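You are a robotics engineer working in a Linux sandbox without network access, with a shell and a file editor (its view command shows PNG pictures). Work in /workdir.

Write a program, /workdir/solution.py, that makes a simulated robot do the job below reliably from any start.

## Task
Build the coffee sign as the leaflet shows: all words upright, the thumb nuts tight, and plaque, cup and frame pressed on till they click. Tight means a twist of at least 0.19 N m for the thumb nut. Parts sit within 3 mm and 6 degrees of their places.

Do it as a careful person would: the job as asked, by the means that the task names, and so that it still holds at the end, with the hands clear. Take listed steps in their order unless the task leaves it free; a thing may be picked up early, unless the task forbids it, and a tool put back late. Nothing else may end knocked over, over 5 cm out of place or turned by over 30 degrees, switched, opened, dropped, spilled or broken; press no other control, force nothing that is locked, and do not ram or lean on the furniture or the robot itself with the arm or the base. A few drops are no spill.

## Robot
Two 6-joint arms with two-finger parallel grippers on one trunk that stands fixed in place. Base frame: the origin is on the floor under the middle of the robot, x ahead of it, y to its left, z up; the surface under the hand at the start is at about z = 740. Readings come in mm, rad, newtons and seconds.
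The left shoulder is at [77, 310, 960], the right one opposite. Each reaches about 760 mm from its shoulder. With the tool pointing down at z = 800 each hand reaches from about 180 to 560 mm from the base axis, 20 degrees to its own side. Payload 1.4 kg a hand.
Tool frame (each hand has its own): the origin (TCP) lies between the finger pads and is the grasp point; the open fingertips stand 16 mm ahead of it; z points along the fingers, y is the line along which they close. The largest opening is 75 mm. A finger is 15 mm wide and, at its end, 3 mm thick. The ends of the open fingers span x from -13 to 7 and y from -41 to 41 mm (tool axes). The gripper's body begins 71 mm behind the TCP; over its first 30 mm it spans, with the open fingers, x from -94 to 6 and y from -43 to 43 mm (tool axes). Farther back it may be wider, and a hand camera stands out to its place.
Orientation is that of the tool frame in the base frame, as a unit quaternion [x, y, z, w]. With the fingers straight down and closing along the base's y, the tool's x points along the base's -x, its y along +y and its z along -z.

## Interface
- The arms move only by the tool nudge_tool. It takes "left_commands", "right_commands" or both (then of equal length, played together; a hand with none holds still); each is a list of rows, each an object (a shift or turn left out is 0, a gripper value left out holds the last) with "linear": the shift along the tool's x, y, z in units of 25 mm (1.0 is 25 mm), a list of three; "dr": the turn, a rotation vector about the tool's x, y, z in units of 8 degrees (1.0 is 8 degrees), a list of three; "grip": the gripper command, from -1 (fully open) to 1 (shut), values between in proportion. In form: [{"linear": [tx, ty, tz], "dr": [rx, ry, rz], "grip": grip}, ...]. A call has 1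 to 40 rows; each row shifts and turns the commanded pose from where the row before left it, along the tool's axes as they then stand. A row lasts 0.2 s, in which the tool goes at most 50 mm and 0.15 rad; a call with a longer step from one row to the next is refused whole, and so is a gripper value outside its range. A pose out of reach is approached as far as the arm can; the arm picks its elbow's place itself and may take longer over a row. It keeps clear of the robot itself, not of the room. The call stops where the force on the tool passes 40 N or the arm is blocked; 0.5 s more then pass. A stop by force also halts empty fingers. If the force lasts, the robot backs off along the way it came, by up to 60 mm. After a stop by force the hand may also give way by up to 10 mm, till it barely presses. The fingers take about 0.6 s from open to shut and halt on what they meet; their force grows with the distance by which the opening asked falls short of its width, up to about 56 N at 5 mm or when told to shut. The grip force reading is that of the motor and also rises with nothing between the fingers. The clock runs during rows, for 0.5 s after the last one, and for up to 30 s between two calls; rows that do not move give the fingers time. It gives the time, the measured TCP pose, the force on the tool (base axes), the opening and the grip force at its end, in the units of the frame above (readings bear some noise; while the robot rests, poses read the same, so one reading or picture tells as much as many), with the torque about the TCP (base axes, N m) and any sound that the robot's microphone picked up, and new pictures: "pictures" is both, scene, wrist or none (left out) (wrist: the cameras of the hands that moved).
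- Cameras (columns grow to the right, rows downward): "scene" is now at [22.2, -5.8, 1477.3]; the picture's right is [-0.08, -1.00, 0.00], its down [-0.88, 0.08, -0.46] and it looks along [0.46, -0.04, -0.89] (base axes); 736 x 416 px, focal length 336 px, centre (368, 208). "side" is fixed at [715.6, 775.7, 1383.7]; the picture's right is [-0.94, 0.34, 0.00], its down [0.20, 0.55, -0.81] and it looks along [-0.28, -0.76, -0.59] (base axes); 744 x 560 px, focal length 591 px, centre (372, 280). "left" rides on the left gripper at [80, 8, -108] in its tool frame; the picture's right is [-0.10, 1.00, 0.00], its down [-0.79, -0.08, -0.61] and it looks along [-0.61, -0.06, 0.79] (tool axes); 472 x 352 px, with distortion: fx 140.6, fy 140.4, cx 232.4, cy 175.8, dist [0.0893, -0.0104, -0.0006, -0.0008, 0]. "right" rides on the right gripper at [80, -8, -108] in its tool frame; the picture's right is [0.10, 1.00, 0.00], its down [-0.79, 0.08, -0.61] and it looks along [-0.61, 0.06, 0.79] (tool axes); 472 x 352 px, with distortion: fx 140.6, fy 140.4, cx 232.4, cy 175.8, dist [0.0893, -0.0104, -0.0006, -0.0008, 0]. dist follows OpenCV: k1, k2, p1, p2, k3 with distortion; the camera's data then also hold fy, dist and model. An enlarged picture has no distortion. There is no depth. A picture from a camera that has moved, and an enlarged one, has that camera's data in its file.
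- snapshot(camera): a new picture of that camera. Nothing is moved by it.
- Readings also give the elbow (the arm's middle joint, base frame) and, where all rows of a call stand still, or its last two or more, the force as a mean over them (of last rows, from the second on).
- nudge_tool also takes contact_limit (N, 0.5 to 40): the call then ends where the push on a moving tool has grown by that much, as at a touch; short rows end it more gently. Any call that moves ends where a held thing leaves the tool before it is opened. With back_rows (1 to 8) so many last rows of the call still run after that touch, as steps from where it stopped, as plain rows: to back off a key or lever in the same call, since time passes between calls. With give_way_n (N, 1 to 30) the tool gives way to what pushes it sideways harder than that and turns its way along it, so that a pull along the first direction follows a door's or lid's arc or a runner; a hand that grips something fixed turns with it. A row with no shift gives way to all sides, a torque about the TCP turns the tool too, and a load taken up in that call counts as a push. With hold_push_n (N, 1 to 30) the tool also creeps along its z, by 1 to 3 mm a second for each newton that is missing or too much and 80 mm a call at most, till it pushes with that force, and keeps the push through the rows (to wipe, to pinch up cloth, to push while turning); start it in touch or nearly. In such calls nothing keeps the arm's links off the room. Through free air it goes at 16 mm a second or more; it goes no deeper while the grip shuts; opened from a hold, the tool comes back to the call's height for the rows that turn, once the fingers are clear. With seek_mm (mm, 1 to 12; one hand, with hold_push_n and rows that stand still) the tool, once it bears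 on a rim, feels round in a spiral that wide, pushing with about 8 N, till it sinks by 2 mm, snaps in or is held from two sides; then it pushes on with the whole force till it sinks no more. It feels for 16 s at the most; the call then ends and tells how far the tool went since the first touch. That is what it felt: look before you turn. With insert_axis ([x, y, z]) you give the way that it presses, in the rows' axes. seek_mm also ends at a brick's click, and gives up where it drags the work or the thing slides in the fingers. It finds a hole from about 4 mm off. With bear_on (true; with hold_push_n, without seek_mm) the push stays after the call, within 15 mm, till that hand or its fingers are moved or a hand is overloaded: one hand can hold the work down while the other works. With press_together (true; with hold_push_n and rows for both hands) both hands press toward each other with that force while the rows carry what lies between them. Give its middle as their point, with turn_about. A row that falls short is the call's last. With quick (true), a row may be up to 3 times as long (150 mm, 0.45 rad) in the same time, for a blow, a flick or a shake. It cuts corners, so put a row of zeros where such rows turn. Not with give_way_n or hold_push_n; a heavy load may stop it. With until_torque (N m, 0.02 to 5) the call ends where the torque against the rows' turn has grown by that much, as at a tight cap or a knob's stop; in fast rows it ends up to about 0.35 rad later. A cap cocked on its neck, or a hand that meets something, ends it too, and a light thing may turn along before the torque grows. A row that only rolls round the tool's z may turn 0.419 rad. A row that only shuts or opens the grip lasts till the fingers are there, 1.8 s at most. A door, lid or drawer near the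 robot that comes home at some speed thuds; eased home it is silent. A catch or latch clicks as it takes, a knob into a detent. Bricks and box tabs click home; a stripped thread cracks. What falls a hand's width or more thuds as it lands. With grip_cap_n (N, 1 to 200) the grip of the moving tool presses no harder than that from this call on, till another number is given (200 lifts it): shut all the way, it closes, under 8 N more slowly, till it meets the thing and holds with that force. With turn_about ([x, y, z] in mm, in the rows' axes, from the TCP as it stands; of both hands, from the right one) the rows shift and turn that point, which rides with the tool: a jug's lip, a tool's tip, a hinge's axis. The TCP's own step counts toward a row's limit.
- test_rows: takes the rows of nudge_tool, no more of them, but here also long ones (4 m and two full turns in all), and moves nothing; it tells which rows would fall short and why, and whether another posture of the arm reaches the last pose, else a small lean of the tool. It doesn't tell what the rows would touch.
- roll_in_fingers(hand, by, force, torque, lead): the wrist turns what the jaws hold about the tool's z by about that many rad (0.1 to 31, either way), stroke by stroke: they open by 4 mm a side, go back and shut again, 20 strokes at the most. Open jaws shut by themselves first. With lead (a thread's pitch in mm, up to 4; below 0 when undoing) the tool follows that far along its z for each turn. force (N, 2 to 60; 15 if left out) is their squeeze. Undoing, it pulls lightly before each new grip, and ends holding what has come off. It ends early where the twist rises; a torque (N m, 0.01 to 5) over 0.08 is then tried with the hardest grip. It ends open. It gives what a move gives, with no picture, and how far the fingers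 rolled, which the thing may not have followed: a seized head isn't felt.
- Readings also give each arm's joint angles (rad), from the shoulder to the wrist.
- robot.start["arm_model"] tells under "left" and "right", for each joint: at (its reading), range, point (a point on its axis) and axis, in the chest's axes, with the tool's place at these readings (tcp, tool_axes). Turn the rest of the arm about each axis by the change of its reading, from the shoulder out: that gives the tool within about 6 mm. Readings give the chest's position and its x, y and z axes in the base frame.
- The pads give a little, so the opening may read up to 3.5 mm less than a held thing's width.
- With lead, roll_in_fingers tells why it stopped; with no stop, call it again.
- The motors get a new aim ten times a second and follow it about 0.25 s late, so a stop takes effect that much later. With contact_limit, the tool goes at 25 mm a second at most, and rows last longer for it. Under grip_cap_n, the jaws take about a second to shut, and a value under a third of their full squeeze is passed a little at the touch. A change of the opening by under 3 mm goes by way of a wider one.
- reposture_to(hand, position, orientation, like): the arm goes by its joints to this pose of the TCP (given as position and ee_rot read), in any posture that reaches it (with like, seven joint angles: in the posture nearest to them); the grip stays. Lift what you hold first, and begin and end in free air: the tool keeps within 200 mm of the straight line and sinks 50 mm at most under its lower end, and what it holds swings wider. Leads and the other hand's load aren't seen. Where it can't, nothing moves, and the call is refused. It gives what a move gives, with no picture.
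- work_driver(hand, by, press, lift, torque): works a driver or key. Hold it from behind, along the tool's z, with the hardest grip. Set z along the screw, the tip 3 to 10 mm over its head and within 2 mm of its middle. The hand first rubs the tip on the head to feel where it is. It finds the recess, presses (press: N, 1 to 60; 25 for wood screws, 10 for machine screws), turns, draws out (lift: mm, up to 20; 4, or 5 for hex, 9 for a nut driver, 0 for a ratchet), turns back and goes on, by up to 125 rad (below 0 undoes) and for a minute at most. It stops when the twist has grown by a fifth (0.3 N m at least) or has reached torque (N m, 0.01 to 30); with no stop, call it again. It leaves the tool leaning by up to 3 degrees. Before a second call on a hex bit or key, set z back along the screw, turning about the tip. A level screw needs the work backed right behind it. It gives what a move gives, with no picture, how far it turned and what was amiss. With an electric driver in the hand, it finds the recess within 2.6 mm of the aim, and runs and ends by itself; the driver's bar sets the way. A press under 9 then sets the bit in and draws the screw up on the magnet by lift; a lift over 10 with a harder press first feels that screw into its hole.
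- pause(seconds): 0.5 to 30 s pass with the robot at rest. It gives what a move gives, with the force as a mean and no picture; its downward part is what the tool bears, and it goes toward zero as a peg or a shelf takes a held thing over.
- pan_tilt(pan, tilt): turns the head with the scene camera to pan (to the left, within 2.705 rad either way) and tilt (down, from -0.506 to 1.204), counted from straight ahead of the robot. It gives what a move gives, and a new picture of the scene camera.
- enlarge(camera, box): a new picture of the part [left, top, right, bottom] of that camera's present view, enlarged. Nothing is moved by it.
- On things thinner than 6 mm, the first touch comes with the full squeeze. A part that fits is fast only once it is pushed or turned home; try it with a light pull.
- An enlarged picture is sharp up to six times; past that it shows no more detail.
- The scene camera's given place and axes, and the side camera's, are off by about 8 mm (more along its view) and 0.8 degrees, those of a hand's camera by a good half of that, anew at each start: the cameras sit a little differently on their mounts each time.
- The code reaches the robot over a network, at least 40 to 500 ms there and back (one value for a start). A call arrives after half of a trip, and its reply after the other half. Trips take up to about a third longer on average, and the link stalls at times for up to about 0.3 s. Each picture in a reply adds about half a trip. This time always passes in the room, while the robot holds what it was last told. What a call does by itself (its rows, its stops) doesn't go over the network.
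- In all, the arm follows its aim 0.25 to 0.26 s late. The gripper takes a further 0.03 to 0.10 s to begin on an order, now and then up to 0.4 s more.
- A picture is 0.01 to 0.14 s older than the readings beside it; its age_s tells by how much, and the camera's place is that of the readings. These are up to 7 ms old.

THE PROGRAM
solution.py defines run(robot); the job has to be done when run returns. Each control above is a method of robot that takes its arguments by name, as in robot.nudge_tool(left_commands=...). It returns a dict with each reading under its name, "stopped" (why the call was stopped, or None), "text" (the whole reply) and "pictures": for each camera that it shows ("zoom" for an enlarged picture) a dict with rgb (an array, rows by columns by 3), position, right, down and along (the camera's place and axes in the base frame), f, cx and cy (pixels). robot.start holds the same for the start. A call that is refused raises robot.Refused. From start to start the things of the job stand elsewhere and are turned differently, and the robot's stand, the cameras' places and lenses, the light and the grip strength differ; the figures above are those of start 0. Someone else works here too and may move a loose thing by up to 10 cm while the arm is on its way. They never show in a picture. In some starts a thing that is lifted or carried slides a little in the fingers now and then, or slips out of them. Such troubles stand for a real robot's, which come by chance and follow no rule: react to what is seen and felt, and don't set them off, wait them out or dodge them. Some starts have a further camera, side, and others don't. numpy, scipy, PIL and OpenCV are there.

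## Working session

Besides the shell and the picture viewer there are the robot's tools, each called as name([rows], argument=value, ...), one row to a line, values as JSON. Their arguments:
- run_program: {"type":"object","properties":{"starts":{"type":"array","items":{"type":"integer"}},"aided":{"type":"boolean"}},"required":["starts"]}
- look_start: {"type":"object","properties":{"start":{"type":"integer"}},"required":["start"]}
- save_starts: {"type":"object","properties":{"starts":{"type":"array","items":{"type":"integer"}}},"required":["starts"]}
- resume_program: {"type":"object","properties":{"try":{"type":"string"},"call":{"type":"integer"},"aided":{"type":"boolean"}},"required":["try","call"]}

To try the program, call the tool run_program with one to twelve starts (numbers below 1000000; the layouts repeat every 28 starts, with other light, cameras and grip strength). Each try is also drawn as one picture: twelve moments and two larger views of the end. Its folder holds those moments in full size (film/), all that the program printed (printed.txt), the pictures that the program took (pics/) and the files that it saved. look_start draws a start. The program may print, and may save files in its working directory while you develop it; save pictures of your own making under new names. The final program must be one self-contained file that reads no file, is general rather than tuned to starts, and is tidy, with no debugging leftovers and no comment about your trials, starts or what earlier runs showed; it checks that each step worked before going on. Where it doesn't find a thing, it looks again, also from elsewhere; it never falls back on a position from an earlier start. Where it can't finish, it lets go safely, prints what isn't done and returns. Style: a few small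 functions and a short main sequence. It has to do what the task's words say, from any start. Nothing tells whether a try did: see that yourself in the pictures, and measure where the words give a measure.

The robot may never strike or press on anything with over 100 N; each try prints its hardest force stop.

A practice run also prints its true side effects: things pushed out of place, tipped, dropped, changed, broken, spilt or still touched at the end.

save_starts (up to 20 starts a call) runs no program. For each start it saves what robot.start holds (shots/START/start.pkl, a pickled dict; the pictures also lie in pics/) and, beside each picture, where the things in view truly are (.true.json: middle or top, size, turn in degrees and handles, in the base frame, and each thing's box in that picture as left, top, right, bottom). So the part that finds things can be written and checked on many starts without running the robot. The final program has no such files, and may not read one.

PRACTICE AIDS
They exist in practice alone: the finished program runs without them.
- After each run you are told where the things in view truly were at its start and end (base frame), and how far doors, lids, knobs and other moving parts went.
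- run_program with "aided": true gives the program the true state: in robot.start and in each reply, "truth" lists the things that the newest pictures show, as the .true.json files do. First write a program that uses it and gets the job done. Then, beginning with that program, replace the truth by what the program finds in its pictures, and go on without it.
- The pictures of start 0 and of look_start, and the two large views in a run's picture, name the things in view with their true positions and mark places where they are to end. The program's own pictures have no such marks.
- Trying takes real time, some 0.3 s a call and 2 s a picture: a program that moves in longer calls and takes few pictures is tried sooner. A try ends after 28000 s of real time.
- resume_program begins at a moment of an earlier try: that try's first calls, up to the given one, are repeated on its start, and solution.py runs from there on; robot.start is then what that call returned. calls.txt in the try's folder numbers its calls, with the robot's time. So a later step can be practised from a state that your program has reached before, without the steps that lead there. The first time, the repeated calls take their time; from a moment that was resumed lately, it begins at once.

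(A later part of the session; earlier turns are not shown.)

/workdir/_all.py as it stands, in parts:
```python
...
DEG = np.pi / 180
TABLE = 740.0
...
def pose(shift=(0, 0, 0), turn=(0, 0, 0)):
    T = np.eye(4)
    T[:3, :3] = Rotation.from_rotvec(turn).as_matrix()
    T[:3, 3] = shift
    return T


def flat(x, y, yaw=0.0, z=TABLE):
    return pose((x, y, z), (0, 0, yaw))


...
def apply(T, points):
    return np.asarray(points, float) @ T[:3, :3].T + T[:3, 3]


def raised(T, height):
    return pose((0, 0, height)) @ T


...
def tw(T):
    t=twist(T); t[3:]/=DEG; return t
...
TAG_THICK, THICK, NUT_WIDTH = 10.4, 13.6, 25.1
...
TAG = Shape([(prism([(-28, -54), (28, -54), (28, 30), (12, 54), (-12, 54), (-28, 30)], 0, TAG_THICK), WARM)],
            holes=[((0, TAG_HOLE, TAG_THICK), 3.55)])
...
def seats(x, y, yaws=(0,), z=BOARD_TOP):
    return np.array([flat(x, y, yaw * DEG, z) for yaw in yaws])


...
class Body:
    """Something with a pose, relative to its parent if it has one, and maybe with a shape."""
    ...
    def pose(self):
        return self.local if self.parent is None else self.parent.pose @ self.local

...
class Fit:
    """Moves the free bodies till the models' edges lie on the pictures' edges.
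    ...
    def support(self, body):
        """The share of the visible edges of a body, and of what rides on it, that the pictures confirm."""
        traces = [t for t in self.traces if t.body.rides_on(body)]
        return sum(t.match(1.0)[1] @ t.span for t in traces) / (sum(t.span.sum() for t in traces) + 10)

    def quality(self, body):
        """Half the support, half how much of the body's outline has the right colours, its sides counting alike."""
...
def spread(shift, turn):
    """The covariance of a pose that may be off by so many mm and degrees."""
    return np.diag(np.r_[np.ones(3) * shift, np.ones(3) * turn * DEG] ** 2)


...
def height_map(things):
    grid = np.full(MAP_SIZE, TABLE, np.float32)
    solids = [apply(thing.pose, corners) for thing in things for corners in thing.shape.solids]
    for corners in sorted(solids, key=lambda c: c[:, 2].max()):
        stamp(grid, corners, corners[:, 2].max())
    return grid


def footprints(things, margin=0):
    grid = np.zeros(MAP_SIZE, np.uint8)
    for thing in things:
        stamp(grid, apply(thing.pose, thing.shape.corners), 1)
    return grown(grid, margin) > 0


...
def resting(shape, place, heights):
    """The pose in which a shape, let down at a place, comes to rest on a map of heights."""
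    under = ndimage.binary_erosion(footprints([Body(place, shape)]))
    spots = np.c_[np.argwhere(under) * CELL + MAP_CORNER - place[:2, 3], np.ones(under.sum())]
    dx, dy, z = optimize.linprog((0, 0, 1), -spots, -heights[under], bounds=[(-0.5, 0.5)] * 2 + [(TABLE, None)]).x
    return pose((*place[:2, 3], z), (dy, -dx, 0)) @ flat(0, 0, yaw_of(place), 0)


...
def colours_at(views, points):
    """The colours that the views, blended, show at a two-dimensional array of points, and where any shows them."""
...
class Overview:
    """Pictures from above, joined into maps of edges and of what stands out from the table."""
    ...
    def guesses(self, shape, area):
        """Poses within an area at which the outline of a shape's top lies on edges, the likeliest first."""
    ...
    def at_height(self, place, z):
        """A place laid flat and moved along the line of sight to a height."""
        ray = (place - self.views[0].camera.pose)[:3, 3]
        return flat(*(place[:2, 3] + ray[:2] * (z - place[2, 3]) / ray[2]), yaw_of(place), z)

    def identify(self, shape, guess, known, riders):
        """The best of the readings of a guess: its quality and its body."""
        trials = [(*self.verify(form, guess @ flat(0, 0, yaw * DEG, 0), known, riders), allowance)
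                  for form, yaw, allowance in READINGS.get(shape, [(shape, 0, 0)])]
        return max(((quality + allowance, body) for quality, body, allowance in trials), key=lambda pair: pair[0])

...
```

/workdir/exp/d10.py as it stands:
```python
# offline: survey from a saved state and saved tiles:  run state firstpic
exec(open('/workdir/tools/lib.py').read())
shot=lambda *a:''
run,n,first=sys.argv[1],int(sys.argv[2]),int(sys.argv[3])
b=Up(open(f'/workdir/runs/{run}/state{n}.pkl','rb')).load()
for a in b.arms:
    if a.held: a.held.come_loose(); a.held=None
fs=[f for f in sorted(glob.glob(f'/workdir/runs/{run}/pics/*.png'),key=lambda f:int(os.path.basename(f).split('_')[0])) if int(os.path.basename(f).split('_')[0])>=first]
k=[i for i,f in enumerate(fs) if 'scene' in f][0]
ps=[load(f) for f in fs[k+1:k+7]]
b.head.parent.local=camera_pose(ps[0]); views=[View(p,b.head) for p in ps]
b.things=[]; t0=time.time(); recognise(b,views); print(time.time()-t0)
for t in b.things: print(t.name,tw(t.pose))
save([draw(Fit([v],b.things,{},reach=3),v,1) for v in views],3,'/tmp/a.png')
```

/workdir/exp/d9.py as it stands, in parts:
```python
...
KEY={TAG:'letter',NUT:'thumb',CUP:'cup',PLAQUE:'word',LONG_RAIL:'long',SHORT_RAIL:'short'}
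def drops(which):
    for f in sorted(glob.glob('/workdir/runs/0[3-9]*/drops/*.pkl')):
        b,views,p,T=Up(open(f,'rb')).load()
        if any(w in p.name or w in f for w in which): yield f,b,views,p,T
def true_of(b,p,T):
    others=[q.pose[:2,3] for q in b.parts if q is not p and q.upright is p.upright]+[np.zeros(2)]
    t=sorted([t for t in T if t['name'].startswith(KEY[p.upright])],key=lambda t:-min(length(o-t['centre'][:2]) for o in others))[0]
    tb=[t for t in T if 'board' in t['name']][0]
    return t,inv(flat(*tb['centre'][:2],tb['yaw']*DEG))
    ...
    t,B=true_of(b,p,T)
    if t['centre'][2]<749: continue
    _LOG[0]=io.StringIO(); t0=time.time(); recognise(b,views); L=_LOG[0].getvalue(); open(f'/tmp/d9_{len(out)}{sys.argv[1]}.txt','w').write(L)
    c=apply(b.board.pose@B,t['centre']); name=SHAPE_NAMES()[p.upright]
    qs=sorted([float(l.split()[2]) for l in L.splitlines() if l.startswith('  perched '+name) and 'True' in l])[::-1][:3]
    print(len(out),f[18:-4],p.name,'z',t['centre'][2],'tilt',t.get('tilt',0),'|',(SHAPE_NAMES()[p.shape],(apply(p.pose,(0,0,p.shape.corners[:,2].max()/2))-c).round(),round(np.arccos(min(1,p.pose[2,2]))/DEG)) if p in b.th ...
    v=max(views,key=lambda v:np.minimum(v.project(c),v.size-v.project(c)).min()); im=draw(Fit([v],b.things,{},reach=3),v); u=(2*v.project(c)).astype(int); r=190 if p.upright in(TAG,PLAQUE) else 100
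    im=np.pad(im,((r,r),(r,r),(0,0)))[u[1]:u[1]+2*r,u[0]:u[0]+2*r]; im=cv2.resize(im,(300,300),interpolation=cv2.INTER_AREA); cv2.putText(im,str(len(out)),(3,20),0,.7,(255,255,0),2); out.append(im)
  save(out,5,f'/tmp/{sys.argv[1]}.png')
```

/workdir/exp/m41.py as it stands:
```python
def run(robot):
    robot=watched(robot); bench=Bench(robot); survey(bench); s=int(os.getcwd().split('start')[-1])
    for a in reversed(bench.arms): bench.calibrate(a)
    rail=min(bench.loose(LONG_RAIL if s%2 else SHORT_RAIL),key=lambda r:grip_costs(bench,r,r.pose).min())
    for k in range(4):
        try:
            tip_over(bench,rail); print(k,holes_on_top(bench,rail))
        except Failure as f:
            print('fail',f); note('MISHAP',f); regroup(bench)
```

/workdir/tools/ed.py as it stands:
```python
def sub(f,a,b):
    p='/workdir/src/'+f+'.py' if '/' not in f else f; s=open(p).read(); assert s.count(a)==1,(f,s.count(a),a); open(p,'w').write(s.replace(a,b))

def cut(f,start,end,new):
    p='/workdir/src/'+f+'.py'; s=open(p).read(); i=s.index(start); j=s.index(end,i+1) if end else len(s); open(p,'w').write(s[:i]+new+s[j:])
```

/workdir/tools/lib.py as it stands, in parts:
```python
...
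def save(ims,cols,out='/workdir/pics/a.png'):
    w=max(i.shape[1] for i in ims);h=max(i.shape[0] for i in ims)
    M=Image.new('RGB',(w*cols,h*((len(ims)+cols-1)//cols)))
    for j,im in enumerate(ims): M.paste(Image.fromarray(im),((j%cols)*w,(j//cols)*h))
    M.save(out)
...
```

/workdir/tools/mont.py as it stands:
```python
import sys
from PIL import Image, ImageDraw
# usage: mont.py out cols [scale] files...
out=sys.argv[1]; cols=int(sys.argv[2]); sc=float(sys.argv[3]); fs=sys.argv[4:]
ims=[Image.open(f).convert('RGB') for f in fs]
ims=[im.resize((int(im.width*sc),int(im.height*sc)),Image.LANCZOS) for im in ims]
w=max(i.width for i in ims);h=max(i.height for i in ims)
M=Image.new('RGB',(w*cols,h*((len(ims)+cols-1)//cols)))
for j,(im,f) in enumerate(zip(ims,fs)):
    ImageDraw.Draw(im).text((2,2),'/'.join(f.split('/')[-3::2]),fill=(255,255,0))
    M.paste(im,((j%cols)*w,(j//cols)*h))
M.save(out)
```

```bash
cd /workdir && for k in 2 5 7 13 17 19 23; do echo "== $k"; grep -v "head\|ink" /tmp/d9_${k}new.txt | cut -c1-150 | grep -E "find|$( [ $k = 2 -o $k = 7 -o $k = 13 ] && echo TAG || ([ $k = 5 ] && echo SHORT || echo XXX))" | head -24; done
```

```text
== 2
  find 1 [('BOARD', 0.76, 0.39, 471.0, -147.0, 96.0)]
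  perched TAG 0.31 0.41 True [ 417.23 -173.55  770.62    7.26  -26.43   85.79]
  perched TAG 0.25 0.33 True [ 437.51 -199.33  769.17  -12.97   -1.96  -22.47]
  perched TAG 0.26 0.33 True [ 408.61 -176.09  770.31   -0.55  -22.54   74.48]
  perched TAG 0.31 0.35 True [ 421.18 -211.76  778.     31.39    5.39  163.94]
  perched TAG 0.33 0.51 True [ 329.11 -113.39  740.33    8.13    3.38  177.7 ]
  perched TAG 0.22 0.34 True [ 327.41 -113.09  739.97   -2.97   -0.59    2.36]
  find 2 [('TAG', 0.95, 0.67, 493.0, 74.0, -93.0)]
  find 2 [('LONG_RAIL', 0.74, 0.51, 449.0, -332.0, 3.0), ('LONG_RAIL', 0.74, 0.51, 458.0, -391.0, 179.0)]
  find 1 [('PLAQUE', 0.97, 0.52, 314.0, -126.0, -91.0)]
  find 2 [('SHORT_RAIL', 0.79, 0.59, 465.0, -480.0, 6.0), ('SHORT_RAIL', 0.82, 0.48, 381.0, -436.0, 178.0)]
  find 1 [('CUP', 0.9, 0.55, 278.0, -380.0, -95.0)]
  find 3 [('NUT', 0.81, 0.66, 601.0, 101.0, 68.0), ('NUT', 0.77, 0.68, 363.0, 87.0, 171.0), ('NUT', 0.86, 0.54, 260.0, -70.0, 164.0), ('NUT_ON_RIM', 0
== 5
  find 1 [('BOARD', 0.85, 0.32, 407.0, 13.0, -106.0)]
  find 2 [('LONG_RAIL', 0.96, 0.49, 535.0, -87.0, 68.0), ('LONG_RAIL', 0.9, 0.53, 520.0, -221.0, 68.0)]
  find 1 [('PLAQUE', 0.48, 0.45, 711.0, 181.0, 92.0)]
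  perched SHORT_RAIL 0.73 0.71 True [ 523.45 -382.46  739.89    0.77    0.35    9.84]
  perched SHORT_RAIL 0.43 0.46 True [542.25 -31.94 739.97   3.27   1.45  68.5 ]
  perched SHORT_RAIL 0.39 0.57 True [ 523.04 -166.65  749.82   28.95   20.14   65.49]
  perched SHORT_RAIL 0.45 0.48 True [ 499.44 -131.99  740.27    5.79    4.85   67.03]
  perched SHORT_RAIL 0.91 0.88 True [453.68 178.85 742.25  -1.66  -4.92  -2.16]
  perched SHORT_RAIL 0.31 0.35 True [531.27 -57.62 747.68 -20.53 -17.32  67.79]
  find 2 [('SHORT_RAIL', 0.81, 0.7, 454.0, 179.0, -2.0), ('SHORT_RAIL', 0.74, 0.52, 524.0, -383.0, 10.0), ('SHORT_RAIL', 0.46, 0.4, 407.0, -562.0, 91.
  find 1 [('CUP', 0.52, 0.34, 768.0, -149.0, -3.0)]
== 7
  find 1 [('BOARD', 0.76, 0.41, 436.0, 46.0, -107.0)]
  find 1 []
  find 2 [('LONG_RAIL', 0.82, 0.6, 517.0, -199.0, 6.0), ('LONG_RAIL', 0.77, 0.62, 549.0, -124.0, 8.0)]
  find 1 [('PLAQUE', 0.95, 0.65, 423.0, 255.0, 178.0)]
  find 2 [('SHORT_RAIL', 0.89, 0.68, 431.0, 399.0, -135.0), ('SHORT_RAIL', 0.7, 0.54, 550.0, -350.0, 9.0)]
  find 1 [('CUP', 0.86, 0.58, 488.0, -255.0, -179.0)]
  find 3 [('NUT', 0.9, 0.65, 430.0, 326.0, 99.0), ('NUT', 0.91, 0.61, 353.0, 478.0, 18.0), ('NUT', 0.92, 0.59, 547.0, -287.0, 3.0)]
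== 13
  find 1 [('BOARD', 0.8, 0.41, 436.0, -45.0, -82.0)]
  find 1 []
  find 2 [('LONG_RAIL', 0.83, 0.49, 588.0, -412.0, 3.0), ('LONG_RAIL', 0.77, 0.53, 479.0, -253.0, -0.0), ('LONG_RAIL', 0.46, 0.61, 465.0, -238.0, -0.0
  find 1 [('PLAQUE', 0.93, 0.51, 510.0, 305.0, -89.0)]
  find 2 [('SHORT_RAIL', 0.76, 0.62, 623.0, -333.0, 166.0), ('SHORT_RAIL', 0.75, 0.6, 419.0, -304.0, 7.0), ('SHORT_RAIL', 0.49, 0.56, 406.0, -239.0, 1
  find 1 [('CUP', 0.77, 0.65, 324.0, 163.0, 167.0)]
  find 3 [('NUT', 0.9, 0.66, 476.0, 435.0, 174.0), ('NUT', 0.86, 0.65, 415.0, 171.0, 31.0), ('NUT', 0.82, 0.65, 406.0, 226.0, -5.0)]
== 17
  find 1 [('BOARD', 0.93, 0.37, 441.0, 7.0, -90.0)]
  find 2 [('LONG_RAIL', 0.9, 0.65, 565.0, -254.0, 174.0), ('LONG_RAIL', 0.89, 0.63, 582.0, -178.0, 3.0)]
  find 1 [('PLAQUE', 0.93, 0.61, 485.0, 339.0, 89.0)]
  find 2 [('SHORT_RAIL', 0.72, 0.68, 426.0, -338.0, 161.0), ('SHORT_RAIL', 0.69, 0.68, 611.0, -334.0, 162.0)]
  find 1 [('CUP', 0.93, 0.61, 384.0, -205.0, -136.0)]
  find 1 []
== 19
  find 1 [('BOARD', 0.85, 0.34, 444.0, 6.0, -90.0)]
  find 2 [('LONG_RAIL', 0.9, 0.65, 567.0, -256.0, 174.0), ('LONG_RAIL', 0.85, 0.61, 585.0, -180.0, 2.0)]
  find 1 []
  find 2 [('SHORT_RAIL', 0.73, 0.68, 428.0, -340.0, 161.0), ('SHORT_RAIL', 0.72, 0.68, 613.0, -337.0, 162.0)]
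  find 1 [('CUP', 0.58, 0.6, 430.0, -155.0, 117.0)]
== 23
  find 1 [('BOARD', 0.92, 0.4, 441.0, -44.0, -88.0)]
  find 2 [('LONG_RAIL', 0.91, 0.58, 480.0, -241.0, 4.0), ('LONG_RAIL', 0.76, 0.68, 479.0, -340.0, 159.0), ('LONG_RAIL', 0.52, 0.33, 303.0, -82.0, 77.0
  find 1 [('PLAQUE', 0.93, 0.65, 369.0, 224.0, -112.0)]
  find 2 [('SHORT_RAIL', 0.82, 0.54, 290.0, -136.0, 77.0), ('SHORT_RAIL', 0.74, 0.54, 552.0, -471.0, 174.0)]
  find 1 [('CUP', 0.85, 0.64, 260.0, 30.0, -178.0)]
  find 1 []
```

View /tmp/old.png

```text
The path /tmp/old.png does not exist. Please provide a valid path.
```

```bash
cd /workdir && export OMP_NUM_THREADS=1 && pkill -f d9.py; tail -3 /tmp/old.txt; python3 - <<'EOF'
exec(open('tools/ed.py').read())
sub('/workdir/exp/d9.py',"    if t['centre'][2]<749: continue\n","    k+=1\n    if k%2!=int(os.environ.get('H',0)) or (os.environ.get('ONLY') and str(k) not in os.environ['ONLY'].split(',')): continue\n    p.parent=None; p.local=raised(b.board.pose@p.seats[0],60)\n")
sub('/workdir/exp/d9.py',"  out=[]\n","  out=[]; k=-1\n")
sub('/workdir/exp/d9.py',"d9_{len(out)}","d9_{k}")
sub('/workdir/exp/d9.py',"print(len(out),","print(k,")
sub('/workdir/exp/d9.py',"str(len(out))","str(k)")
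EOF
H=0 timeout 570 python3 exp/d9.py n0 tag nut cup plaque rail > /tmp/n0.txt 2>&1 &
H=1 timeout 570 python3 exp/d9.py n1 tag nut cup plaque rail > /tmp/n1.txt 2>&1; wait; sort -n /tmp/n0.txt /tmp/n1.txt
```

```text
28 start8/drops/1466 lower rail z 776.0 tilt 90 | ('LONG_RAIL', array([ 1.,  1., -4.]), 2) [0.88, 0.88, 0.85] missing [] 33
29 start8/drops/1636 left rail z 782.0 tilt 87 | ('SHORT_RAIL', array([  50., -346.,  -35.]), 0) [0.63, 0.44, 0.44] missing ['cup'] 26
30 start8/drops/175 EE tag z 770.0 tilt 22 | None [] missing [] 24
0 start0/drops/111 CO tag z 753.0 tilt 8 | ('TAG', array([ 1.,  0., -0.]), 8) [0.83, 0.8, 0.41] missing [] 24
1 start0/drops/436 FF tag z 773.0 tilt 22 | ('TAG', array([ 1.,  0., -1.]), 22) [0.78, 0.44, 0.38] missing [] 23
2 start1/drops/149 FF tag z 767.0 tilt 12 | None [0.44, 0.32, 0.31] missing [] 34
3 start1/drops/74 CO tag z 775.0 tilt 15 | ('TAG', array([ 0., -1.,  1.]), 15) [0.96, 0.43, 0.34] missing [] 38
4 start10/drops/1131 lower rail z 772.0 tilt 0 | ('LONG_RAIL', array([134., -26., -25.]), 0) [0.77, 0.61, 0.48] missing [] 20
5 start10/drops/1295 left rail z 785.0 tilt 0 | ('SHORT_RAIL', array([ 22.,  10., -36.]), 5) [0.91, 0.73, 0.45] missing [] 21
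6 start10/drops/135 CO tag z 745.0 tilt 0 | ('TAG', array([ 1., -0.,  0.]), 0) [] missing [] 14
7 start10/drops/254 FF tag z 772.0 tilt 13 | ('TAG', array([-1., -0.,  2.]), 14) [0.78, 0.78, 0.77] missing [] 17
8 start10/drops/320 EE tag z 770.0 tilt 0 | ('TAG', array([ 1., -0., -0.]), 0) [0.92, 0.45, 0.39] missing [] 25
9 start10/drops/480 FF nut z 772.0 tilt 0 | ('NUT', array([ 1.,  1., -1.]), 1) [0.88, 0.67, 0.67] missing [] 23
10 start10/drops/624 cup z 767.0 tilt 90 | None [0.39, 0.39, 0.34] missing [] 16
11 start10/drops/776 plaque z 766.0 tilt 90 | None [0.48, 0.37, 0.36] missing ['cup'] 15
12 start10/drops/950 upper rail z 747.0 tilt 0 | ('LONG_RAIL', array([ 1.,  0., -0.]), 0) [] missing ['plaque'] 16
13 start12/drops/1680 lower rail z 747.0 tilt 180 | ('LONG_RAIL', array([179., 347.,  -0.]), 0) [] missing [] 8
14 start12/drops/185 FF tag z 778.0 tilt 15 | ('TAG', array([ 0., -0., -0.]), 13) [0.72, 0.58, 0.44] missing [] 28
15 start12/drops/2582 left rail z 771.0 tilt 98 | ('SHORT_RAIL', array([ 0.,  0., -2.]), 7) [0.79, 0.78, 0.78] missing [] 8
16 start12/drops/275 EE tag z 764.0 tilt 20 | ('TAG', array([ 1., -1., -1.]), 20) [0.91, 0.43, 0.35] missing [] 22
17 start12/drops/3416 right rail z 747.0 tilt 0 | ('SHORT_RAIL', array([ 69., 495.,  -0.]), 0) [0.55, 0.46, 0.34] missing [] 6
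18 start12/drops/565 EE nut z 747.0 tilt 0 | ('NUT', array([ 1., -1., -0.]), 0) [] missing [] 15
19 start12/drops/736 upper rail z 747.0 tilt 90 | ('LONG_RAIL', array([ 1.,  0., -0.]), 0) [0.63, 0.61, 0.54] missing [] 11
20 start12/drops/94 CO tag z 765.0 tilt 6 | ('TAG', array([ 1., -0.,  1.]), 6) [0.98, 0.35, 0.33] missing [] 26
21 start2/drops/116 CO tag z 765.0 tilt 11 | ('TAG', array([-1.,  0.,  0.]), 11) [0.97, 0.42, 0.39] missing [] 17
22 start2/drops/176 FF tag z 766.0 tilt 14 | ('TAG', array([ 0.,  1., -0.]), 13) [0.79, 0.79, 0.44] missing [] 14
23 start2/drops/1860 lower rail z 7.0 tilt 180 | None [0.39, 0.22] missing [] 17
24 start2/drops/1963 left rail z 747.0 tilt 0 | ('SHORT_RAIL', array([  13., -575.,   -0.]), 0) [0.5, 0.32, 0.25] missing ['right rail'] 18
25 start2/drops/2315 right rail z 747.0 tilt 0 | ('SHORT_RAIL', array([ 287., -375.,   -0.]), 0) [0.45, 0.32, 0.28] missing [] 18
26 start2/drops/301 CO nut z 747.0 tilt 180 | ('NUT_UPSIDE_DOWN', array([-0.,  1., -0.]), 0) [] missing [] 10
27 start2/drops/640 EE nut z 761.0 tilt 0 | ('NUT', array([-0.,  1., -0.]), 0) [0.86, 0.65, 0.65] missing [] 14
28 start2/drops/723 cup z 754.0 tilt 145 | ('CUP', array([ 1., -1., -7.]), 0) [0.54, 0.36, 0.3] missing [] 13
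29 start2/drops/784 plaque z 769.0 tilt 16 | ('PLAQUE', array([-1., -0., -0.]), 16) [0.98, 0.64, 0.38] missing [] 12
30 start2/drops/844 upper rail z 747.0 tilt 90 | ('LONG_RAIL', array([ 1.,  1., -0.]), 0) [] missing [] 14
31 start5/drops/1053 left rail z 747.0 tilt 0 | ('SHORT_RAIL', array([ 0.,  1., -0.]), 0) [0.75, 0.51, 0.48] missing [] 30
32 start5/drops/1121 right rail z 747.0 tilt 90 | ('SHORT_RAIL', array([-1.,  1., -0.]), 0) [0.47, 0.36, 0.3] missing [] 27
33 start5/drops/214 CO tag z 745.0 tilt 0 | ('TAG', array([1., 0., 0.]), 0) [0.62, 0.32, 0.31] missing [] 30
34 start5/drops/306 FF tag z 771.0 tilt 12 | ('TAG', array([-0.,  0., -1.]), 13) [0.96, 0.65, 0.48] missing ['plaque'] 32
35 start5/drops/460 CO nut z 747.0 tilt 180 | ('NUT_UPSIDE_DOWN', array([ 1., -0., -0.]), 0) [0.57, 0.54, 0.53] missing ['plaque'] 35
36 start5/drops/672 FF nut z 778.0 tilt 145 | ('NUT_ON_RIM', array([ -55., -111.,   -1.]), 2) [0.56, 0.54, 0.52] missing [] 37
37 start5/drops/989 lower rail z 759.0 tilt 23 | ('LONG_RAIL', array([  78., -209.,  -12.]), 0) [0.87, 0.63, 0.33] missing [] 31
38 start7/drops/1082 left rail z 747.0 tilt 90 | ('SHORT_RAIL', array([ 0.,  1., -0.]), 0) [0.86, 0.44, 0.39] missing [] 30
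39 start7/drops/1904 right rail z 747.0 tilt 0 | ('SHORT_RAIL', array([ 42., 484.,  -0.]), 0) [] missing [] 14
40 start7/drops/241 CO nut z 747.0 tilt 180 | ('NUT_UPSIDE_DOWN', array([-0.,  1., -0.]), 0) [] missing [] 16
41 start7/drops/458 EE nut z 772.0 tilt 0 | ('NUT', array([-1., -0., -1.]), 2) [0.9, 0.64, 0.62] missing [] 29
42 start7/drops/561 cup z 754.0 tilt 47 | ('CUP', array([ 2.,  3., -7.]), 0) [0.67, 0.41, 0.36] missing [] 31
43 start7/drops/603 plaque z 747.0 tilt 0 | ('PLAQUE', array([-1.,  1., -0.]), 0) [0.82, 0.59] missing [] 38
44 start7/drops/712 lower rail z 759.0 tilt 11 | ('LONG_RAIL', array([-0.,  0., -1.]), 18) [0.88, 0.6, 0.55] missing [] 30
45 start7/drops/97 CO tag z 759.0 tilt 31 | ('TAG', array([ 0., -0.,  1.]), 31) [0.96, 0.26, 0.24] missing [] 23
46 start8/drops/116 FF tag z 769.0 tilt 8 | ('TAG', array([ 1., -0., -1.]), 8) [0.79, 0.48, 0.34] missing [] 27
47 start8/drops/1466 lower rail z 776.0 tilt 90 | ('LONG_RAIL', array([ 1.,  1., -4.]), 2) [0.88, 0.88, 0.88] missing [] 34
49 start8/drops/175 EE tag z 770.0 tilt 22 | ('TAG', array([-0., -0.,  0.]), 23) [0.95, 0.53, 0.38] missing [] 27
```

```bash
cd /workdir && for k in 4 37 13 ; do echo "== $k"; grep LONG /tmp/d9_${k}n$((k%2)).txt | cut -c1-170; done; for k in 17 24 25 39 5; do echo "== $k"; grep SHORT /tmp/d9_${k}n$((k%2)).txt | grep find | cut -c1-170; done; OMP_NUM_THREADS=1 python3 - <<'EOF'
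import sys; sys.argv=['x']; __name__='x'
exec(open('/workdir/exp/d9.py').read())
for k,(f,b,views,p,T) in enumerate(drops(['tag','nut','cup','plaque','rail'])):
    if k in (4,37,13,17,24,25,39,5):
        print(k,f[13:],[(t['centre'],t.get('tilt')) for t in T if t['name'].startswith(KEY[p.upright])],[(q.name,tw(q.pose)[:3].round(),q.parent is None) for q in b.parts if q.upright is p.upright])
EOF
```

```text
== 4
  perched LONG_RAIL 0.77 0.87 True [411.77 -61.38 764.    -0.4   -0.46  71.83]
  perched LONG_RAIL 0.48 0.51 True [531.4  -80.84 740.34   4.08   2.63  67.37]
  perched LONG_RAIL 0.61 0.77 True [422.11 -29.93 764.19  -0.44  -1.03  72.05]
  perched LONG_RAIL 0.46 0.69 True [431.73  -0.91 764.05  -1.4    0.3   71.27]
  perched LONG_RAIL 0.37 0.46 True [543.4  -51.54 740.19   3.75   4.25  66.24]
  perched LONG_RAIL 0.32 0.42 True [418.82  11.46 764.27   5.75   2.45  72.48]
  find 1 [('LONG_RAIL', 0.67, 0.62, 412.0, -61.0, 72.0)]
  find 1 [('LONG_RAIL', 0.94, 0.56, 545.0, -87.0, 68.0)]
== 37
  perched LONG_RAIL 0.87 0.89 True [439.65 -56.24 753.88 -19.83 -25.63  78.45]
  perched LONG_RAIL 0.6 0.65 False [ 513.81 -251.69  750.03   -4.53   31.4   176.16]
  perched LONG_RAIL 0.58 0.66 False [ 492.77 -250.72  750.8    -2.     30.47  176.07]
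  perched LONG_RAIL 0.6 0.67 False [ 510.86 -251.15  751.     -1.05   30.45  175.98]
  perched LONG_RAIL 0.63 0.83 True [442.92 -37.94 754.13 -21.24 -21.75  77.75]
  perched LONG_RAIL 0.18 0.29 True [419.85 -44.21 751.73   5.1   -1.81  79.91]
  find 1 [('LONG_RAIL', 0.77, 0.45, 440.0, -56.0, 78.0)]
  perched LONG_RAIL 0.22 0.2 True [419.2  -47.33 768.6  -29.16 -15.73  81.14]
  perched LONG_RAIL 0.33 0.31 True [417.17 -27.16 766.88 -33.31 -11.41  83.19]
  perched LONG_RAIL 0.22 0.25 True [409.61 -73.58 766.78 -16.48 -26.29  76.29]
  perched LONG_RAIL 0.27 0.26 True [416.5  -28.51 740.07   1.58   0.51  84.71]
  perched LONG_RAIL 0.23 0.21 True [ 400.23 -101.87  766.2   -30.4   -14.26   89.1 ]
  perched LONG_RAIL 0.2 0.34 True [495.   -34.54 766.08   4.3    3.06  91.41]
  find 1 [('LONG_RAIL', 0.72, 0.51, 515.0, -265.0, -2.0)]
== 13
  find 1 [('LONG_RAIL', 0.94, 0.34, 302.0, -85.0, 98.0)]
  find 1 [('LONG_RAIL', 0.82, 0.66, 481.0, 262.0, -158.0)]
== 17
  find 1 [('SHORT_RAIL', 0.81, 0.5, 465.0, -223.0, 4.0)]
  find 1 [('SHORT_RAIL', 0.71, 0.65, 534.0, 270.0, 44.0)]
== 24
  find 1 [('SHORT_RAIL', 0.74, 0.68, 420.0, -332.0, 161.0)]
== 25
  find 1 [('SHORT_RAIL', 0.89, 0.67, 458.0, -210.0, 169.0)]
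  find 1 [('SHORT_RAIL', 0.54, 0.18, 799.0, -109.0, 167.0)]
== 39
  find 1 [('SHORT_RAIL', 0.91, 0.69, 471.0, -212.0, 1.0)]
  find 1 [('SHORT_RAIL', 0.83, 0.68, 513.0, 272.0, -135.0)]
== 5
  find 1 [('SHORT_RAIL', 0.81, 0.7, 454.0, 179.0, -2.0), ('SHORT_RAIL', 0.46, 0.4, 407.0, -562.0, 91.0)]
  find 1 [('SHORT_RAIL', 0.74, 0.52, 524.0, -383.0, 10.0), ('SHORT_RAIL', 0.46, 0.4, 407.0, -562.0, 91.0)]
4 /033_start10/drops/1131.pkl [([550.0, -47.0, 747.0], 0), ([417.0, -19.0, 772.0], 0)] [('upper rail', array([546., -88., 740.]), True), ('lower rail', array([ 0.,  0., 17.]), True)]
5 /033_start10/drops/1295.pkl [([450.0, 210.0, 785.0], 0), ([534.0, -343.0, 747.0], 0)] [('left rail', array([ 1.,  0., 19.]), True), ('right rail', array([ 524., -383.,  740.]), True)]
13 /033_start12/drops/1680.pkl [([476.0, 280.0, 747.0], 90), ([303.0, -70.0, 747.0], 180)] [('upper rail', array([480., 261., 740.]), True), ('lower rail', array([33.,  0.,  9.]), True)]
17 /033_start12/drops/3416.pkl [([462.0, -213.0, 747.0], 0), ([522.0, 281.0, 747.0], 90)] [('left rail', array([534., 270., 740.]), True), ('right rail', array([ 1.,  0., 18.]), True)]
24 /033_start2/drops/1963.pkl [([396.0, 227.0, 747.0], 0), ([422.0, -348.0, 747.0], 0)] [('left rail', array([ 1.,  0., 18.]), True), ('right rail', array([ 428., -331.,  740.]), True)]
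25 /033_start2/drops/2315.pkl [([470.0, 261.0, 747.0], 0), ([445.0, -218.0, 747.0], 0)] [('left rail', array([ 797., -107.,  740.]), True), ('right rail', array([ 1.,  0., 18.]), True)]
37 /033_start5/drops/989.pkl [([441.0, -64.0, 759.0], 23), ([525.0, -272.0, 747.0], 0)] [('upper rail', array([ 515., -266.,  740.]), True), ('lower rail', array([ 0.,  0., 19.]), True)]
39 /033_start7/drops/1904.pkl [([507.0, 277.0, 747.0], 90), ([469.0, -206.0, 747.0], 0)] [('left rail', array([514., 272., 740.]), True), ('right rail', array([ 6., -0., 21.]), True)]
```

```bash
cd /workdir && export OMP_NUM_THREADS=1 && grep -E "SHORT|find" /tmp/d9_24n0.txt | cut -c1-160; (H=0 ONLY=2,24 python3 exp/d9.py q0 tag nut cup plaque rail &  H=1 ONLY=5 python3 exp/d9.py q1 tag nut cup plaque rail; wait); python3 tools/mont.py /tmp/m.png 1 1.3 /tmp/q0.png /tmp/q1.png; ls runs/043_start176 | tr '\n' ' '; grep -n "MISHAP" runs/043_start176/*.txt | head
```

```text
  find 1 [('BOARD', 0.89, 0.31, 439.0, 14.0, -91.0)]
  find 1 [('LONG_RAIL', 0.54, 0.48, 417.0, 260.0, 56.0)]
  find 1 [('PLAQUE', 0.72, 0.68, 189.0, 459.0, 89.0), ('PLAQUE', 0.62, 0.12, 380.0, 96.0, 109.0)]
  perched SHORT_RAIL 0.59 0.68 False [ 410.51 -324.53  753.61    0.11   -1.62  161.  ]
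  perched SHORT_RAIL 0.2 0.33 True [ 484.14 -433.98  739.98   -6.23   -1.52   -3.15]
  perched SHORT_RAIL 0.5 0.57 True [ 526.39 -437.58  740.31   -2.39  -12.11  179.14]
  perched SHORT_RAIL 0.25 0.33 True [ 512.28 -426.73  739.73    3.83   -0.02    0.44]
  perched SHORT_RAIL 0.17 0.34 True [331.9   46.28 740.38  -4.21  -4.75  89.58]
  perched SHORT_RAIL 0.17 0.26 True [331.84  -6.34 764.87  -8.94 -31.76  79.93]
  find 1 []
  perched SHORT_RAIL 0.17 0.34 True [331.9   46.28 740.38  -4.21  -4.75  89.58]
  perched SHORT_RAIL 0.17 0.26 True [331.84  -6.34 764.87  -8.94 -31.76  79.93]
  perched SHORT_RAIL 0.16 0.25 True [418.55  65.18 766.35   1.88   0.79 144.11]
  perched SHORT_RAIL 0.14 0.21 True [323.04  86.35 759.02 -15.32 -25.56  66.06]
  perched SHORT_RAIL 0.22 0.24 True [447.38  50.88 775.75   3.23  -8.23  40.48]
  perched SHORT_RAIL 0.32 0.4 True [367.85  99.22 766.71   2.84   0.39 111.36]
  find 1 [('SHORT_RAIL', 0.74, 0.68, 420.0, -332.0, 161.0)]
  find 1 [('CUP', 0.57, 0.65, 422.0, -147.0, 114.0)]
5 start10/drops/1295 left rail z 785.0 tilt 0 | ('SHORT_RAIL', array([ 22.,  10., -36.]), 5) [0.91, 0.73, 0.45] missing [] 21
2 start1/drops/149 FF tag z 767.0 tilt 12 | None [0.44, 0.32, 0.31] missing [] 44
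24 start2/drops/1963 left rail z 747.0 tilt 0 | ('SHORT_RAIL', array([  13., -575.,   -0.]), 0) [0.5, 0.32, 0.25] missing ['right rail'] 24
calls.txt dbg film film.png log.txt pics printed.txt solution.py state113.pkl state124.pkl state140.pkl state156.pkl state172.pkl state185.pkl state198.pkl state21.pkl state34.pkl state73.pkl runs/043_start176/log.txt:88:MISHAP the EE tag slipped out of the fingers
runs/043_start176/log.txt:138:MISHAP the EE tag is not where it should be
runs/043_start176/log.txt:182:MISHAP the EE tag is not where it should be
runs/043_start176/log.txt:232:MISHAP the EE tag is not where it should be
runs/043_start176/log.txt:273:MISHAP the EE tag is not where it should be
runs/043_start176/log.txt:314:MISHAP the EE tag is not where it should be
```

View /tmp/m.png

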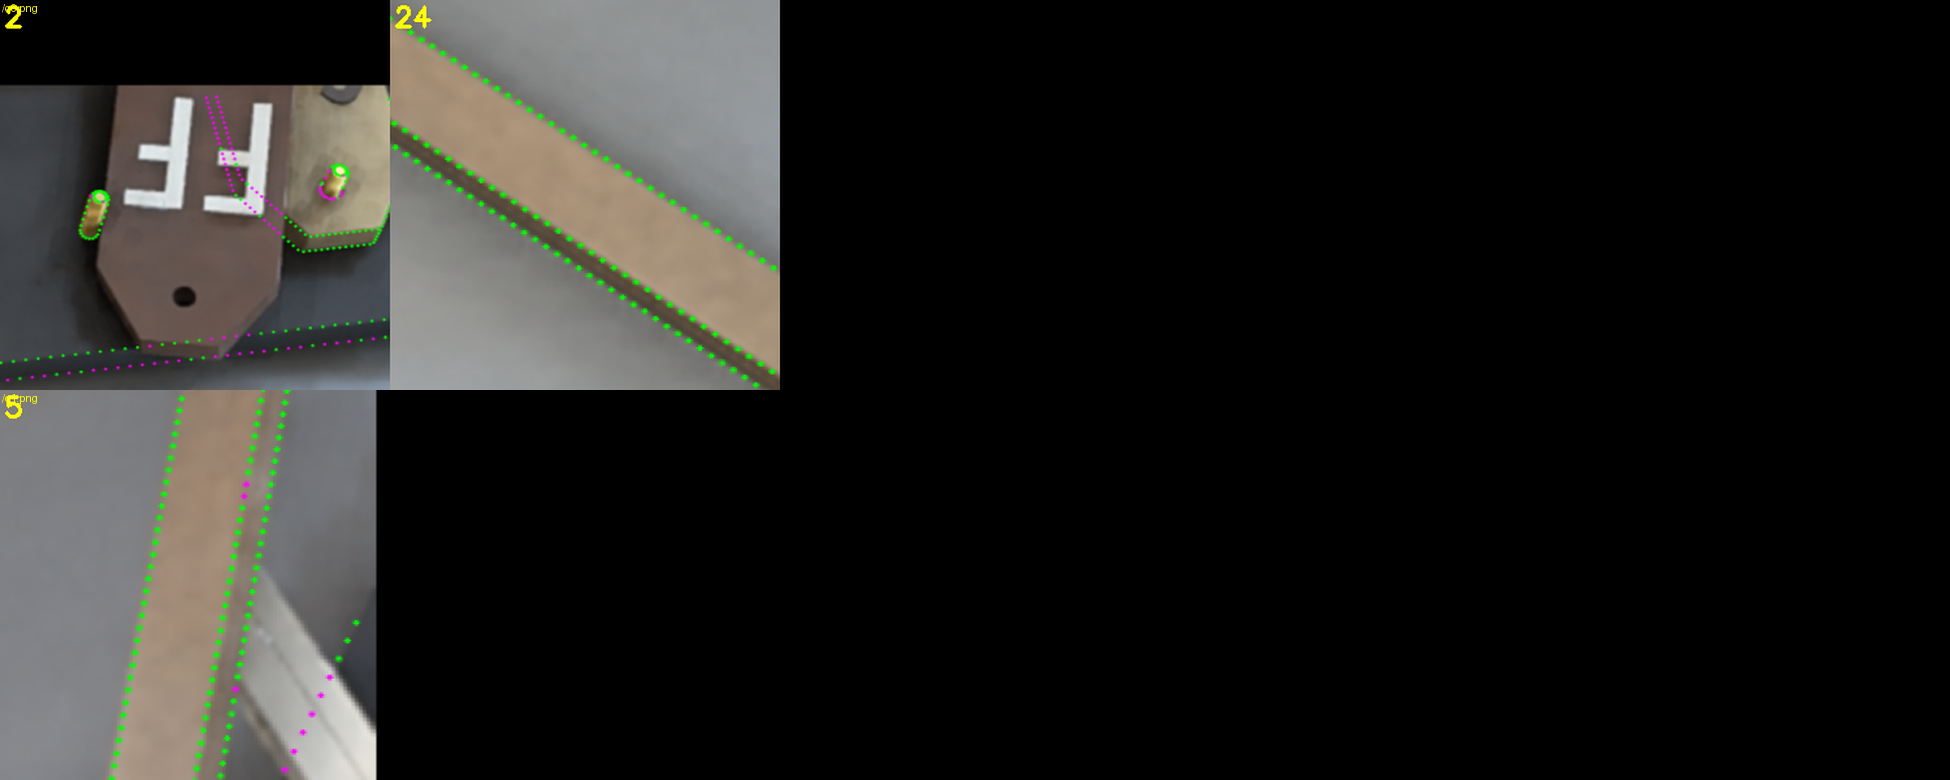

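```bash
cd /workdir && export OMP_NUM_THREADS=1 && for s in 204 205 208 209 210; do echo "== $s: $(ls runs/045_start$s/pics | grep scene.png | sort -n | cut -d_ -f1 | tr '\n' ' ')"; cat runs/045_start$s/printed.txt; done; sed -n 80,92p runs/043_start176/log.txt | cut -c1-160; ls runs/043_start176/pics | grep scene.png | sort -n | tr '\n' ' '
cat > exp/d15.py <<'EOF'
import sys; sys.argv=['x']; __name__='x'
exec(open('/workdir/exp/d9.py').read())
for k,(f,b,views,p,T) in enumerate(drops(['tag','nut','cup','plaque','rail'])):
    if k==2: break
t,B=true_of(b,p,T); c=apply(b.board.pose@B,t['centre']); print(c,t)
known=[b.board]+[q for q in b.parts if q is not p]
o=Overview(views,THICK+18)
for g in itertools.islice(o.guesses(TAG,footprints(known,60)),14):
    q,bd=o.identify(TAG,raised(g,18),[],()); print(tw(g)[[0,1,5]],q,tw(bd.pose)[[0,1,5]])
m=colours_at(views,np.dstack([*np.mgrid[380:600,-260:-40],np.full((220,220),770)]))[0]
save([cv2.resize(np.uint8(m)[::-1,::-1],None,fx=2,fy=2)]+[cv2.resize(np.uint8(255*np.dstack([m[190:300,270:380]]*3))[::-1,::-1],None,fx=4,fy=4) for m in (o.warm,o.edges.max(0))],3,'/tmp/a.png')
EOF
python3 exp/d15.py
```

```text
== 204: 000 004 187 201 792 809 1260 
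Mishap: the EE tag slipped out of the fingers.
Mishap: the EE tag is not where it should be.
Mishap: something lies under the cup.
The sign is built.
== 205: 000 004 133 280 1408 
Mishap: the EE tag slipped out of the fingers.
The sign is built.
== 208: 000 004 092 181 880 1490 
Mishap: the EE nut slipped out of the fingers.
The sign is built.
== 209: 000 004 112 219 366 1496 
Mishap: the FF tag slipped out of the fingers.
Mishap: the EE tag slipped out of the fingers.
The sign is built.
== 210: 000 004 137 593 1520 
Mishap: the FF nut slipped out of the fingers.
The sign is built.
reach EE tag left [596.45 395.21 -73.64] [ -0.   -22.82] -20.0
 look left #30 [ 0.88 -0.89  1.32 -0.02  0.09 -0.02] EE tag:0.86
  off [-2.42 -0.17 36.09]
 look left #31 [-0.7   0.26 -0.3  -0.06  0.09  0.04] EE tag:0.89
  off [0.82 1.22 1.67]
  down [0.36 0.54 1.56] [-0.1  0.   0.8]
 gripped 54.8 [ 0.4 -0.4  2.5]
STOP stopped in row 9 (left hand): the held thing left the tool; the commanded pose is now the measured one
MISHAP the EE tag slipped out of the fingers
== checkpoint 124  303 s
  find 1 [('BOARD', 0.9, 446.0, 59.0, -96.0)]
  head [-0.39 -2.78 -5.29  0.04  0.17 -0.11]  board:0.89 CO tag:0.89 FF tag:0.93
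  perched TAG 0.61 False [438.15 109.55 763.56   1.13   0.49 174.33]
000_scene.png 004_scene.png 153_scene.png 171_scene.png 188_scene.png 205_scene.png 219_scene.png 233_scene.png [ 419.54 -187.36  767.  ] {'name': 'letter tag', 'centre': [428.0, -184.0, 767.0], 'size': [56.0, 108.0, 11.0], 'yaw': 78.0, 'tilt': 12, 'foot_top_z': [752.0, 782.0]}
[478.    72.   -94.75] 0.693801541486772 [493.91  74.43 -92.67]
[ 420.   -180.    -91.74] 0.36897830230683837 [ 430.74 -185.19   89.31]
[ 456.   -228.     99.47] 0.6907766686511446 [ 470.18 -231.62   96.53]
[ 438.   -204.    162.77] 0.25689505332589646 [ 450.7  -209.21  159.25]
[ 436.   -214.    165.78] 0.31487823633289197 [ 447.88 -221.97  167.03]
[ 358.   -386.    -88.72] 0.3658619301175062 [ 369.06 -401.86  -92.01]
[ 404.   -174.     78.37] 0.23899934019543673 [ 414.47 -176.79   80.19]
[ 402.   -438.    -76.67] 0.3301739772523276 [ 413.34 -452.51  -83.29]
[ 324.   -110.     15.07] 0.19781978996682648 [ 331.71 -115.12   16.07]
[ 314.   -110.      6.03] 0.1584367242862394 [ 323.16 -114.05    9.95]
[ 462.   -192.   -115.85] 0.2402800132710029 [ 474.15 -197.94   59.91]
[ 382.   -194.     -4.32] 0.28381962783369036 [ 392.54 -205.51  171.62]
[ 330.   -404.     90.43] 0.2418520960869695 [ 335.22 -414.61   91.72]
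[ 338.   -386.    -88.72] 0.34431430223361004 [ 344.26 -401.01   88.11]
```

View /tmp/a.png

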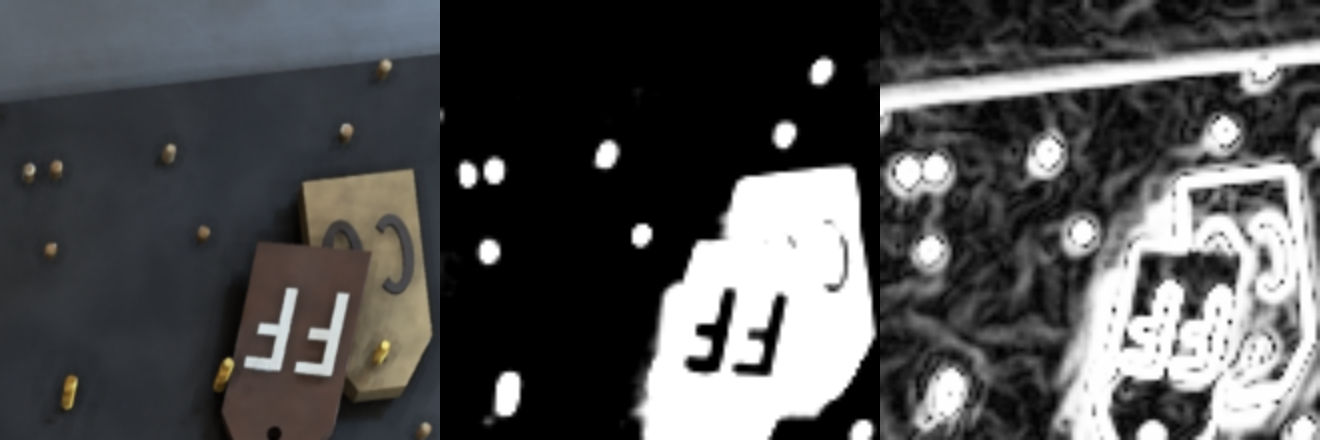

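```bash
cd /workdir && export OMP_NUM_THREADS=1 && grep "perched TAG" /tmp/d9_2q0.txt; cat > exp/d15.py <<'EOF'
import sys; sys.argv=['x']; __name__='x'
exec(open('/workdir/exp/d9.py').read())
for k,(f,b,views,p,T) in enumerate(drops(['tag','nut','cup','plaque','rail'])):
    if k==2: break
known=[b.board]+[q for q in b.parts if q is not p]; heights=height_map(known)
o=Overview(views); b0=o.identify(TAG,flat(420,-180,-91.7*DEG,758),[],())[1]
for reaches,sp in (((16,8),spread((4,4,1),(2,2,5))),((16,12,8),spread((4,4,1),(2,2,5))),((24,16,8),spread((4,4,1),(2,2,5))),((16,8),spread((4,4,1),(5,5,5))),((24,16,8),spread((4,4,1),(5,5,5)))):
    body=Body(b0.local,TAG)
    for reach in reaches:
        places=[o.at_height(body.local,TABLE+z) for z in range(38,0,-3)]
        rests=[resting(TAG,place,heights) for place in places]
        body.local=rests[np.argmin(abs(np.subtract(rests,places)[:,2,3]))]; r=tw(body.local)
        fit=Fit(views,[body],{body:sp},known,reach); print(reach,r,tw(body.local),round(fit.quality(body),2),round(fit.support(body),2))
    print()
EOF
python3 exp/d15.py & (python3 exp/d10.py 043_start176 124 150 2>&1 | grep -v "head\|ink" | cut -c1-170 | grep -E "TAG|tag|nut"); wait
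```

```text
  perched TAG 0.31 0.41 True [ 417.23 -173.55  770.62    7.26  -26.43   85.79]
  perched TAG 0.25 0.33 True [ 437.51 -199.33  769.17  -12.97   -1.96  -22.47]
  perched TAG 0.26 0.33 True [ 408.61 -176.09  770.31   -0.55  -22.54   74.48]
  perched TAG 0.31 0.35 True [ 421.18 -211.76  778.     31.39    5.39  163.94]
  perched TAG 0.44 0.44 True [ 365.65 -393.51  754.21   -3.24   -0.43  -93.1 ]
  perched TAG 0.32 0.37 True [ 405.99 -443.55  753.98    2.33   -0.99   95.47]
16 [ 415.01 -177.96  770.36    5.23  -25.78   87.92] [ 416.12 -173.56  772.06    7.05  -25.65   86.16] 0.32 0.4
8 [ 417.79 -174.31  770.26   13.18  -27.26   87.95] [ 414.81 -173.37  770.01   13.9   -28.29   82.36] 0.3 0.41

16 [ 415.01 -177.96  770.36    5.23  -25.78   87.92] [ 416.12 -173.56  772.06    7.05  -25.65   86.16] 0.32 0.4
12 [ 417.79 -174.31  770.26   13.18  -27.26   87.95] [ 415.49 -173.55  770.07   12.65  -28.29   83.05] 0.28 0.39
8 [ 414.44 -173.08  770.56   11.53  -27.51   85.44] [ 415.28 -173.42  770.67   10.4   -24.58   84.41] 0.31 0.41

24 [ 415.01 -177.96  770.36    5.23  -25.78   87.92] [ 416.15 -173.59  772.07    6.91  -25.54   86.21] 0.32 0.41
16 [ 417.83 -174.34  770.25   13.17  -27.27   87.97] [ 416.32 -173.59  770.29   10.54  -27.83   84.2 ] 0.27 0.39
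8 [ 415.39 -173.17  770.34   13.47  -27.35   86.51] [ 414.7  -173.35  769.95   13.92  -27.73   82.34] 0.29 0.4

16 [ 415.01 -177.96  770.36    5.23  -25.78   87.92] [ 416.22 -173.47  772.07    7.37  -26.13   85.98] 0.32 0.41
8 [ 417.9  -174.22  770.32   13.19  -27.26   87.91] [ 417.35 -173.76  770.31    7.77  -27.52   85.54] 0.31 0.41

24 [ 415.01 -177.96  770.36    5.23  -25.78   87.92] [ 416.38 -173.36  772.14    7.31  -26.28   85.83] 0.31 0.41
16 [ 418.09 -174.13  770.39   13.21  -27.24   87.8 ] [ 417.23 -173.82  770.35    7.49  -26.8    85.82] 0.3 0.41
8 [ 417.96 -174.15  770.36   13.18  -27.26   87.95] [ 417.36 -173.81  770.45    7.    -26.25   85.9 ] 0.31 0.4

  perched TAG 0.67 0.61 True [522.03 367.45 750.41 -12.34  -7.04 -74.98]
  perched TAG 0.38 0.45 True [497.34 364.9  750.9  -16.42  12.14  97.33]
  perched TAG 0.61 0.58 False [438.15 109.55 763.56   1.13   0.49 174.33]
  perched TAG 0.41 0.5 True [482.18  53.93 772.57  10.69  -4.44 -95.76]
  perched TAG 0.45 0.48 False [435.84  85.18 764.63  -1.57  -2.95 175.5 ]
  perched TAG 0.25 0.26 True [445.45  82.99 764.57   0.85  -1.07 144.75]
  find 1 [('TAG', 0.57, 0.67, 522.0, 367.0, -75.0)]
  tags [[0.0, -0.51, 0.36]]
CO tag [471.95 134.87 754.    -0.    -0.   -95.51]
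FF tag [464.47  57.23 754.    -0.    -0.   -95.51]
EE tag [521.73 367.85 750.33 -12.3   -7.18 -76.12]
CO nut [508.88 346.42 740.     0.     0.   117.74]
FF nut [360.22 337.6  740.     0.    -0.     3.66]
EE nut [296.88 275.75 740.     0.    -0.    55.54]
```

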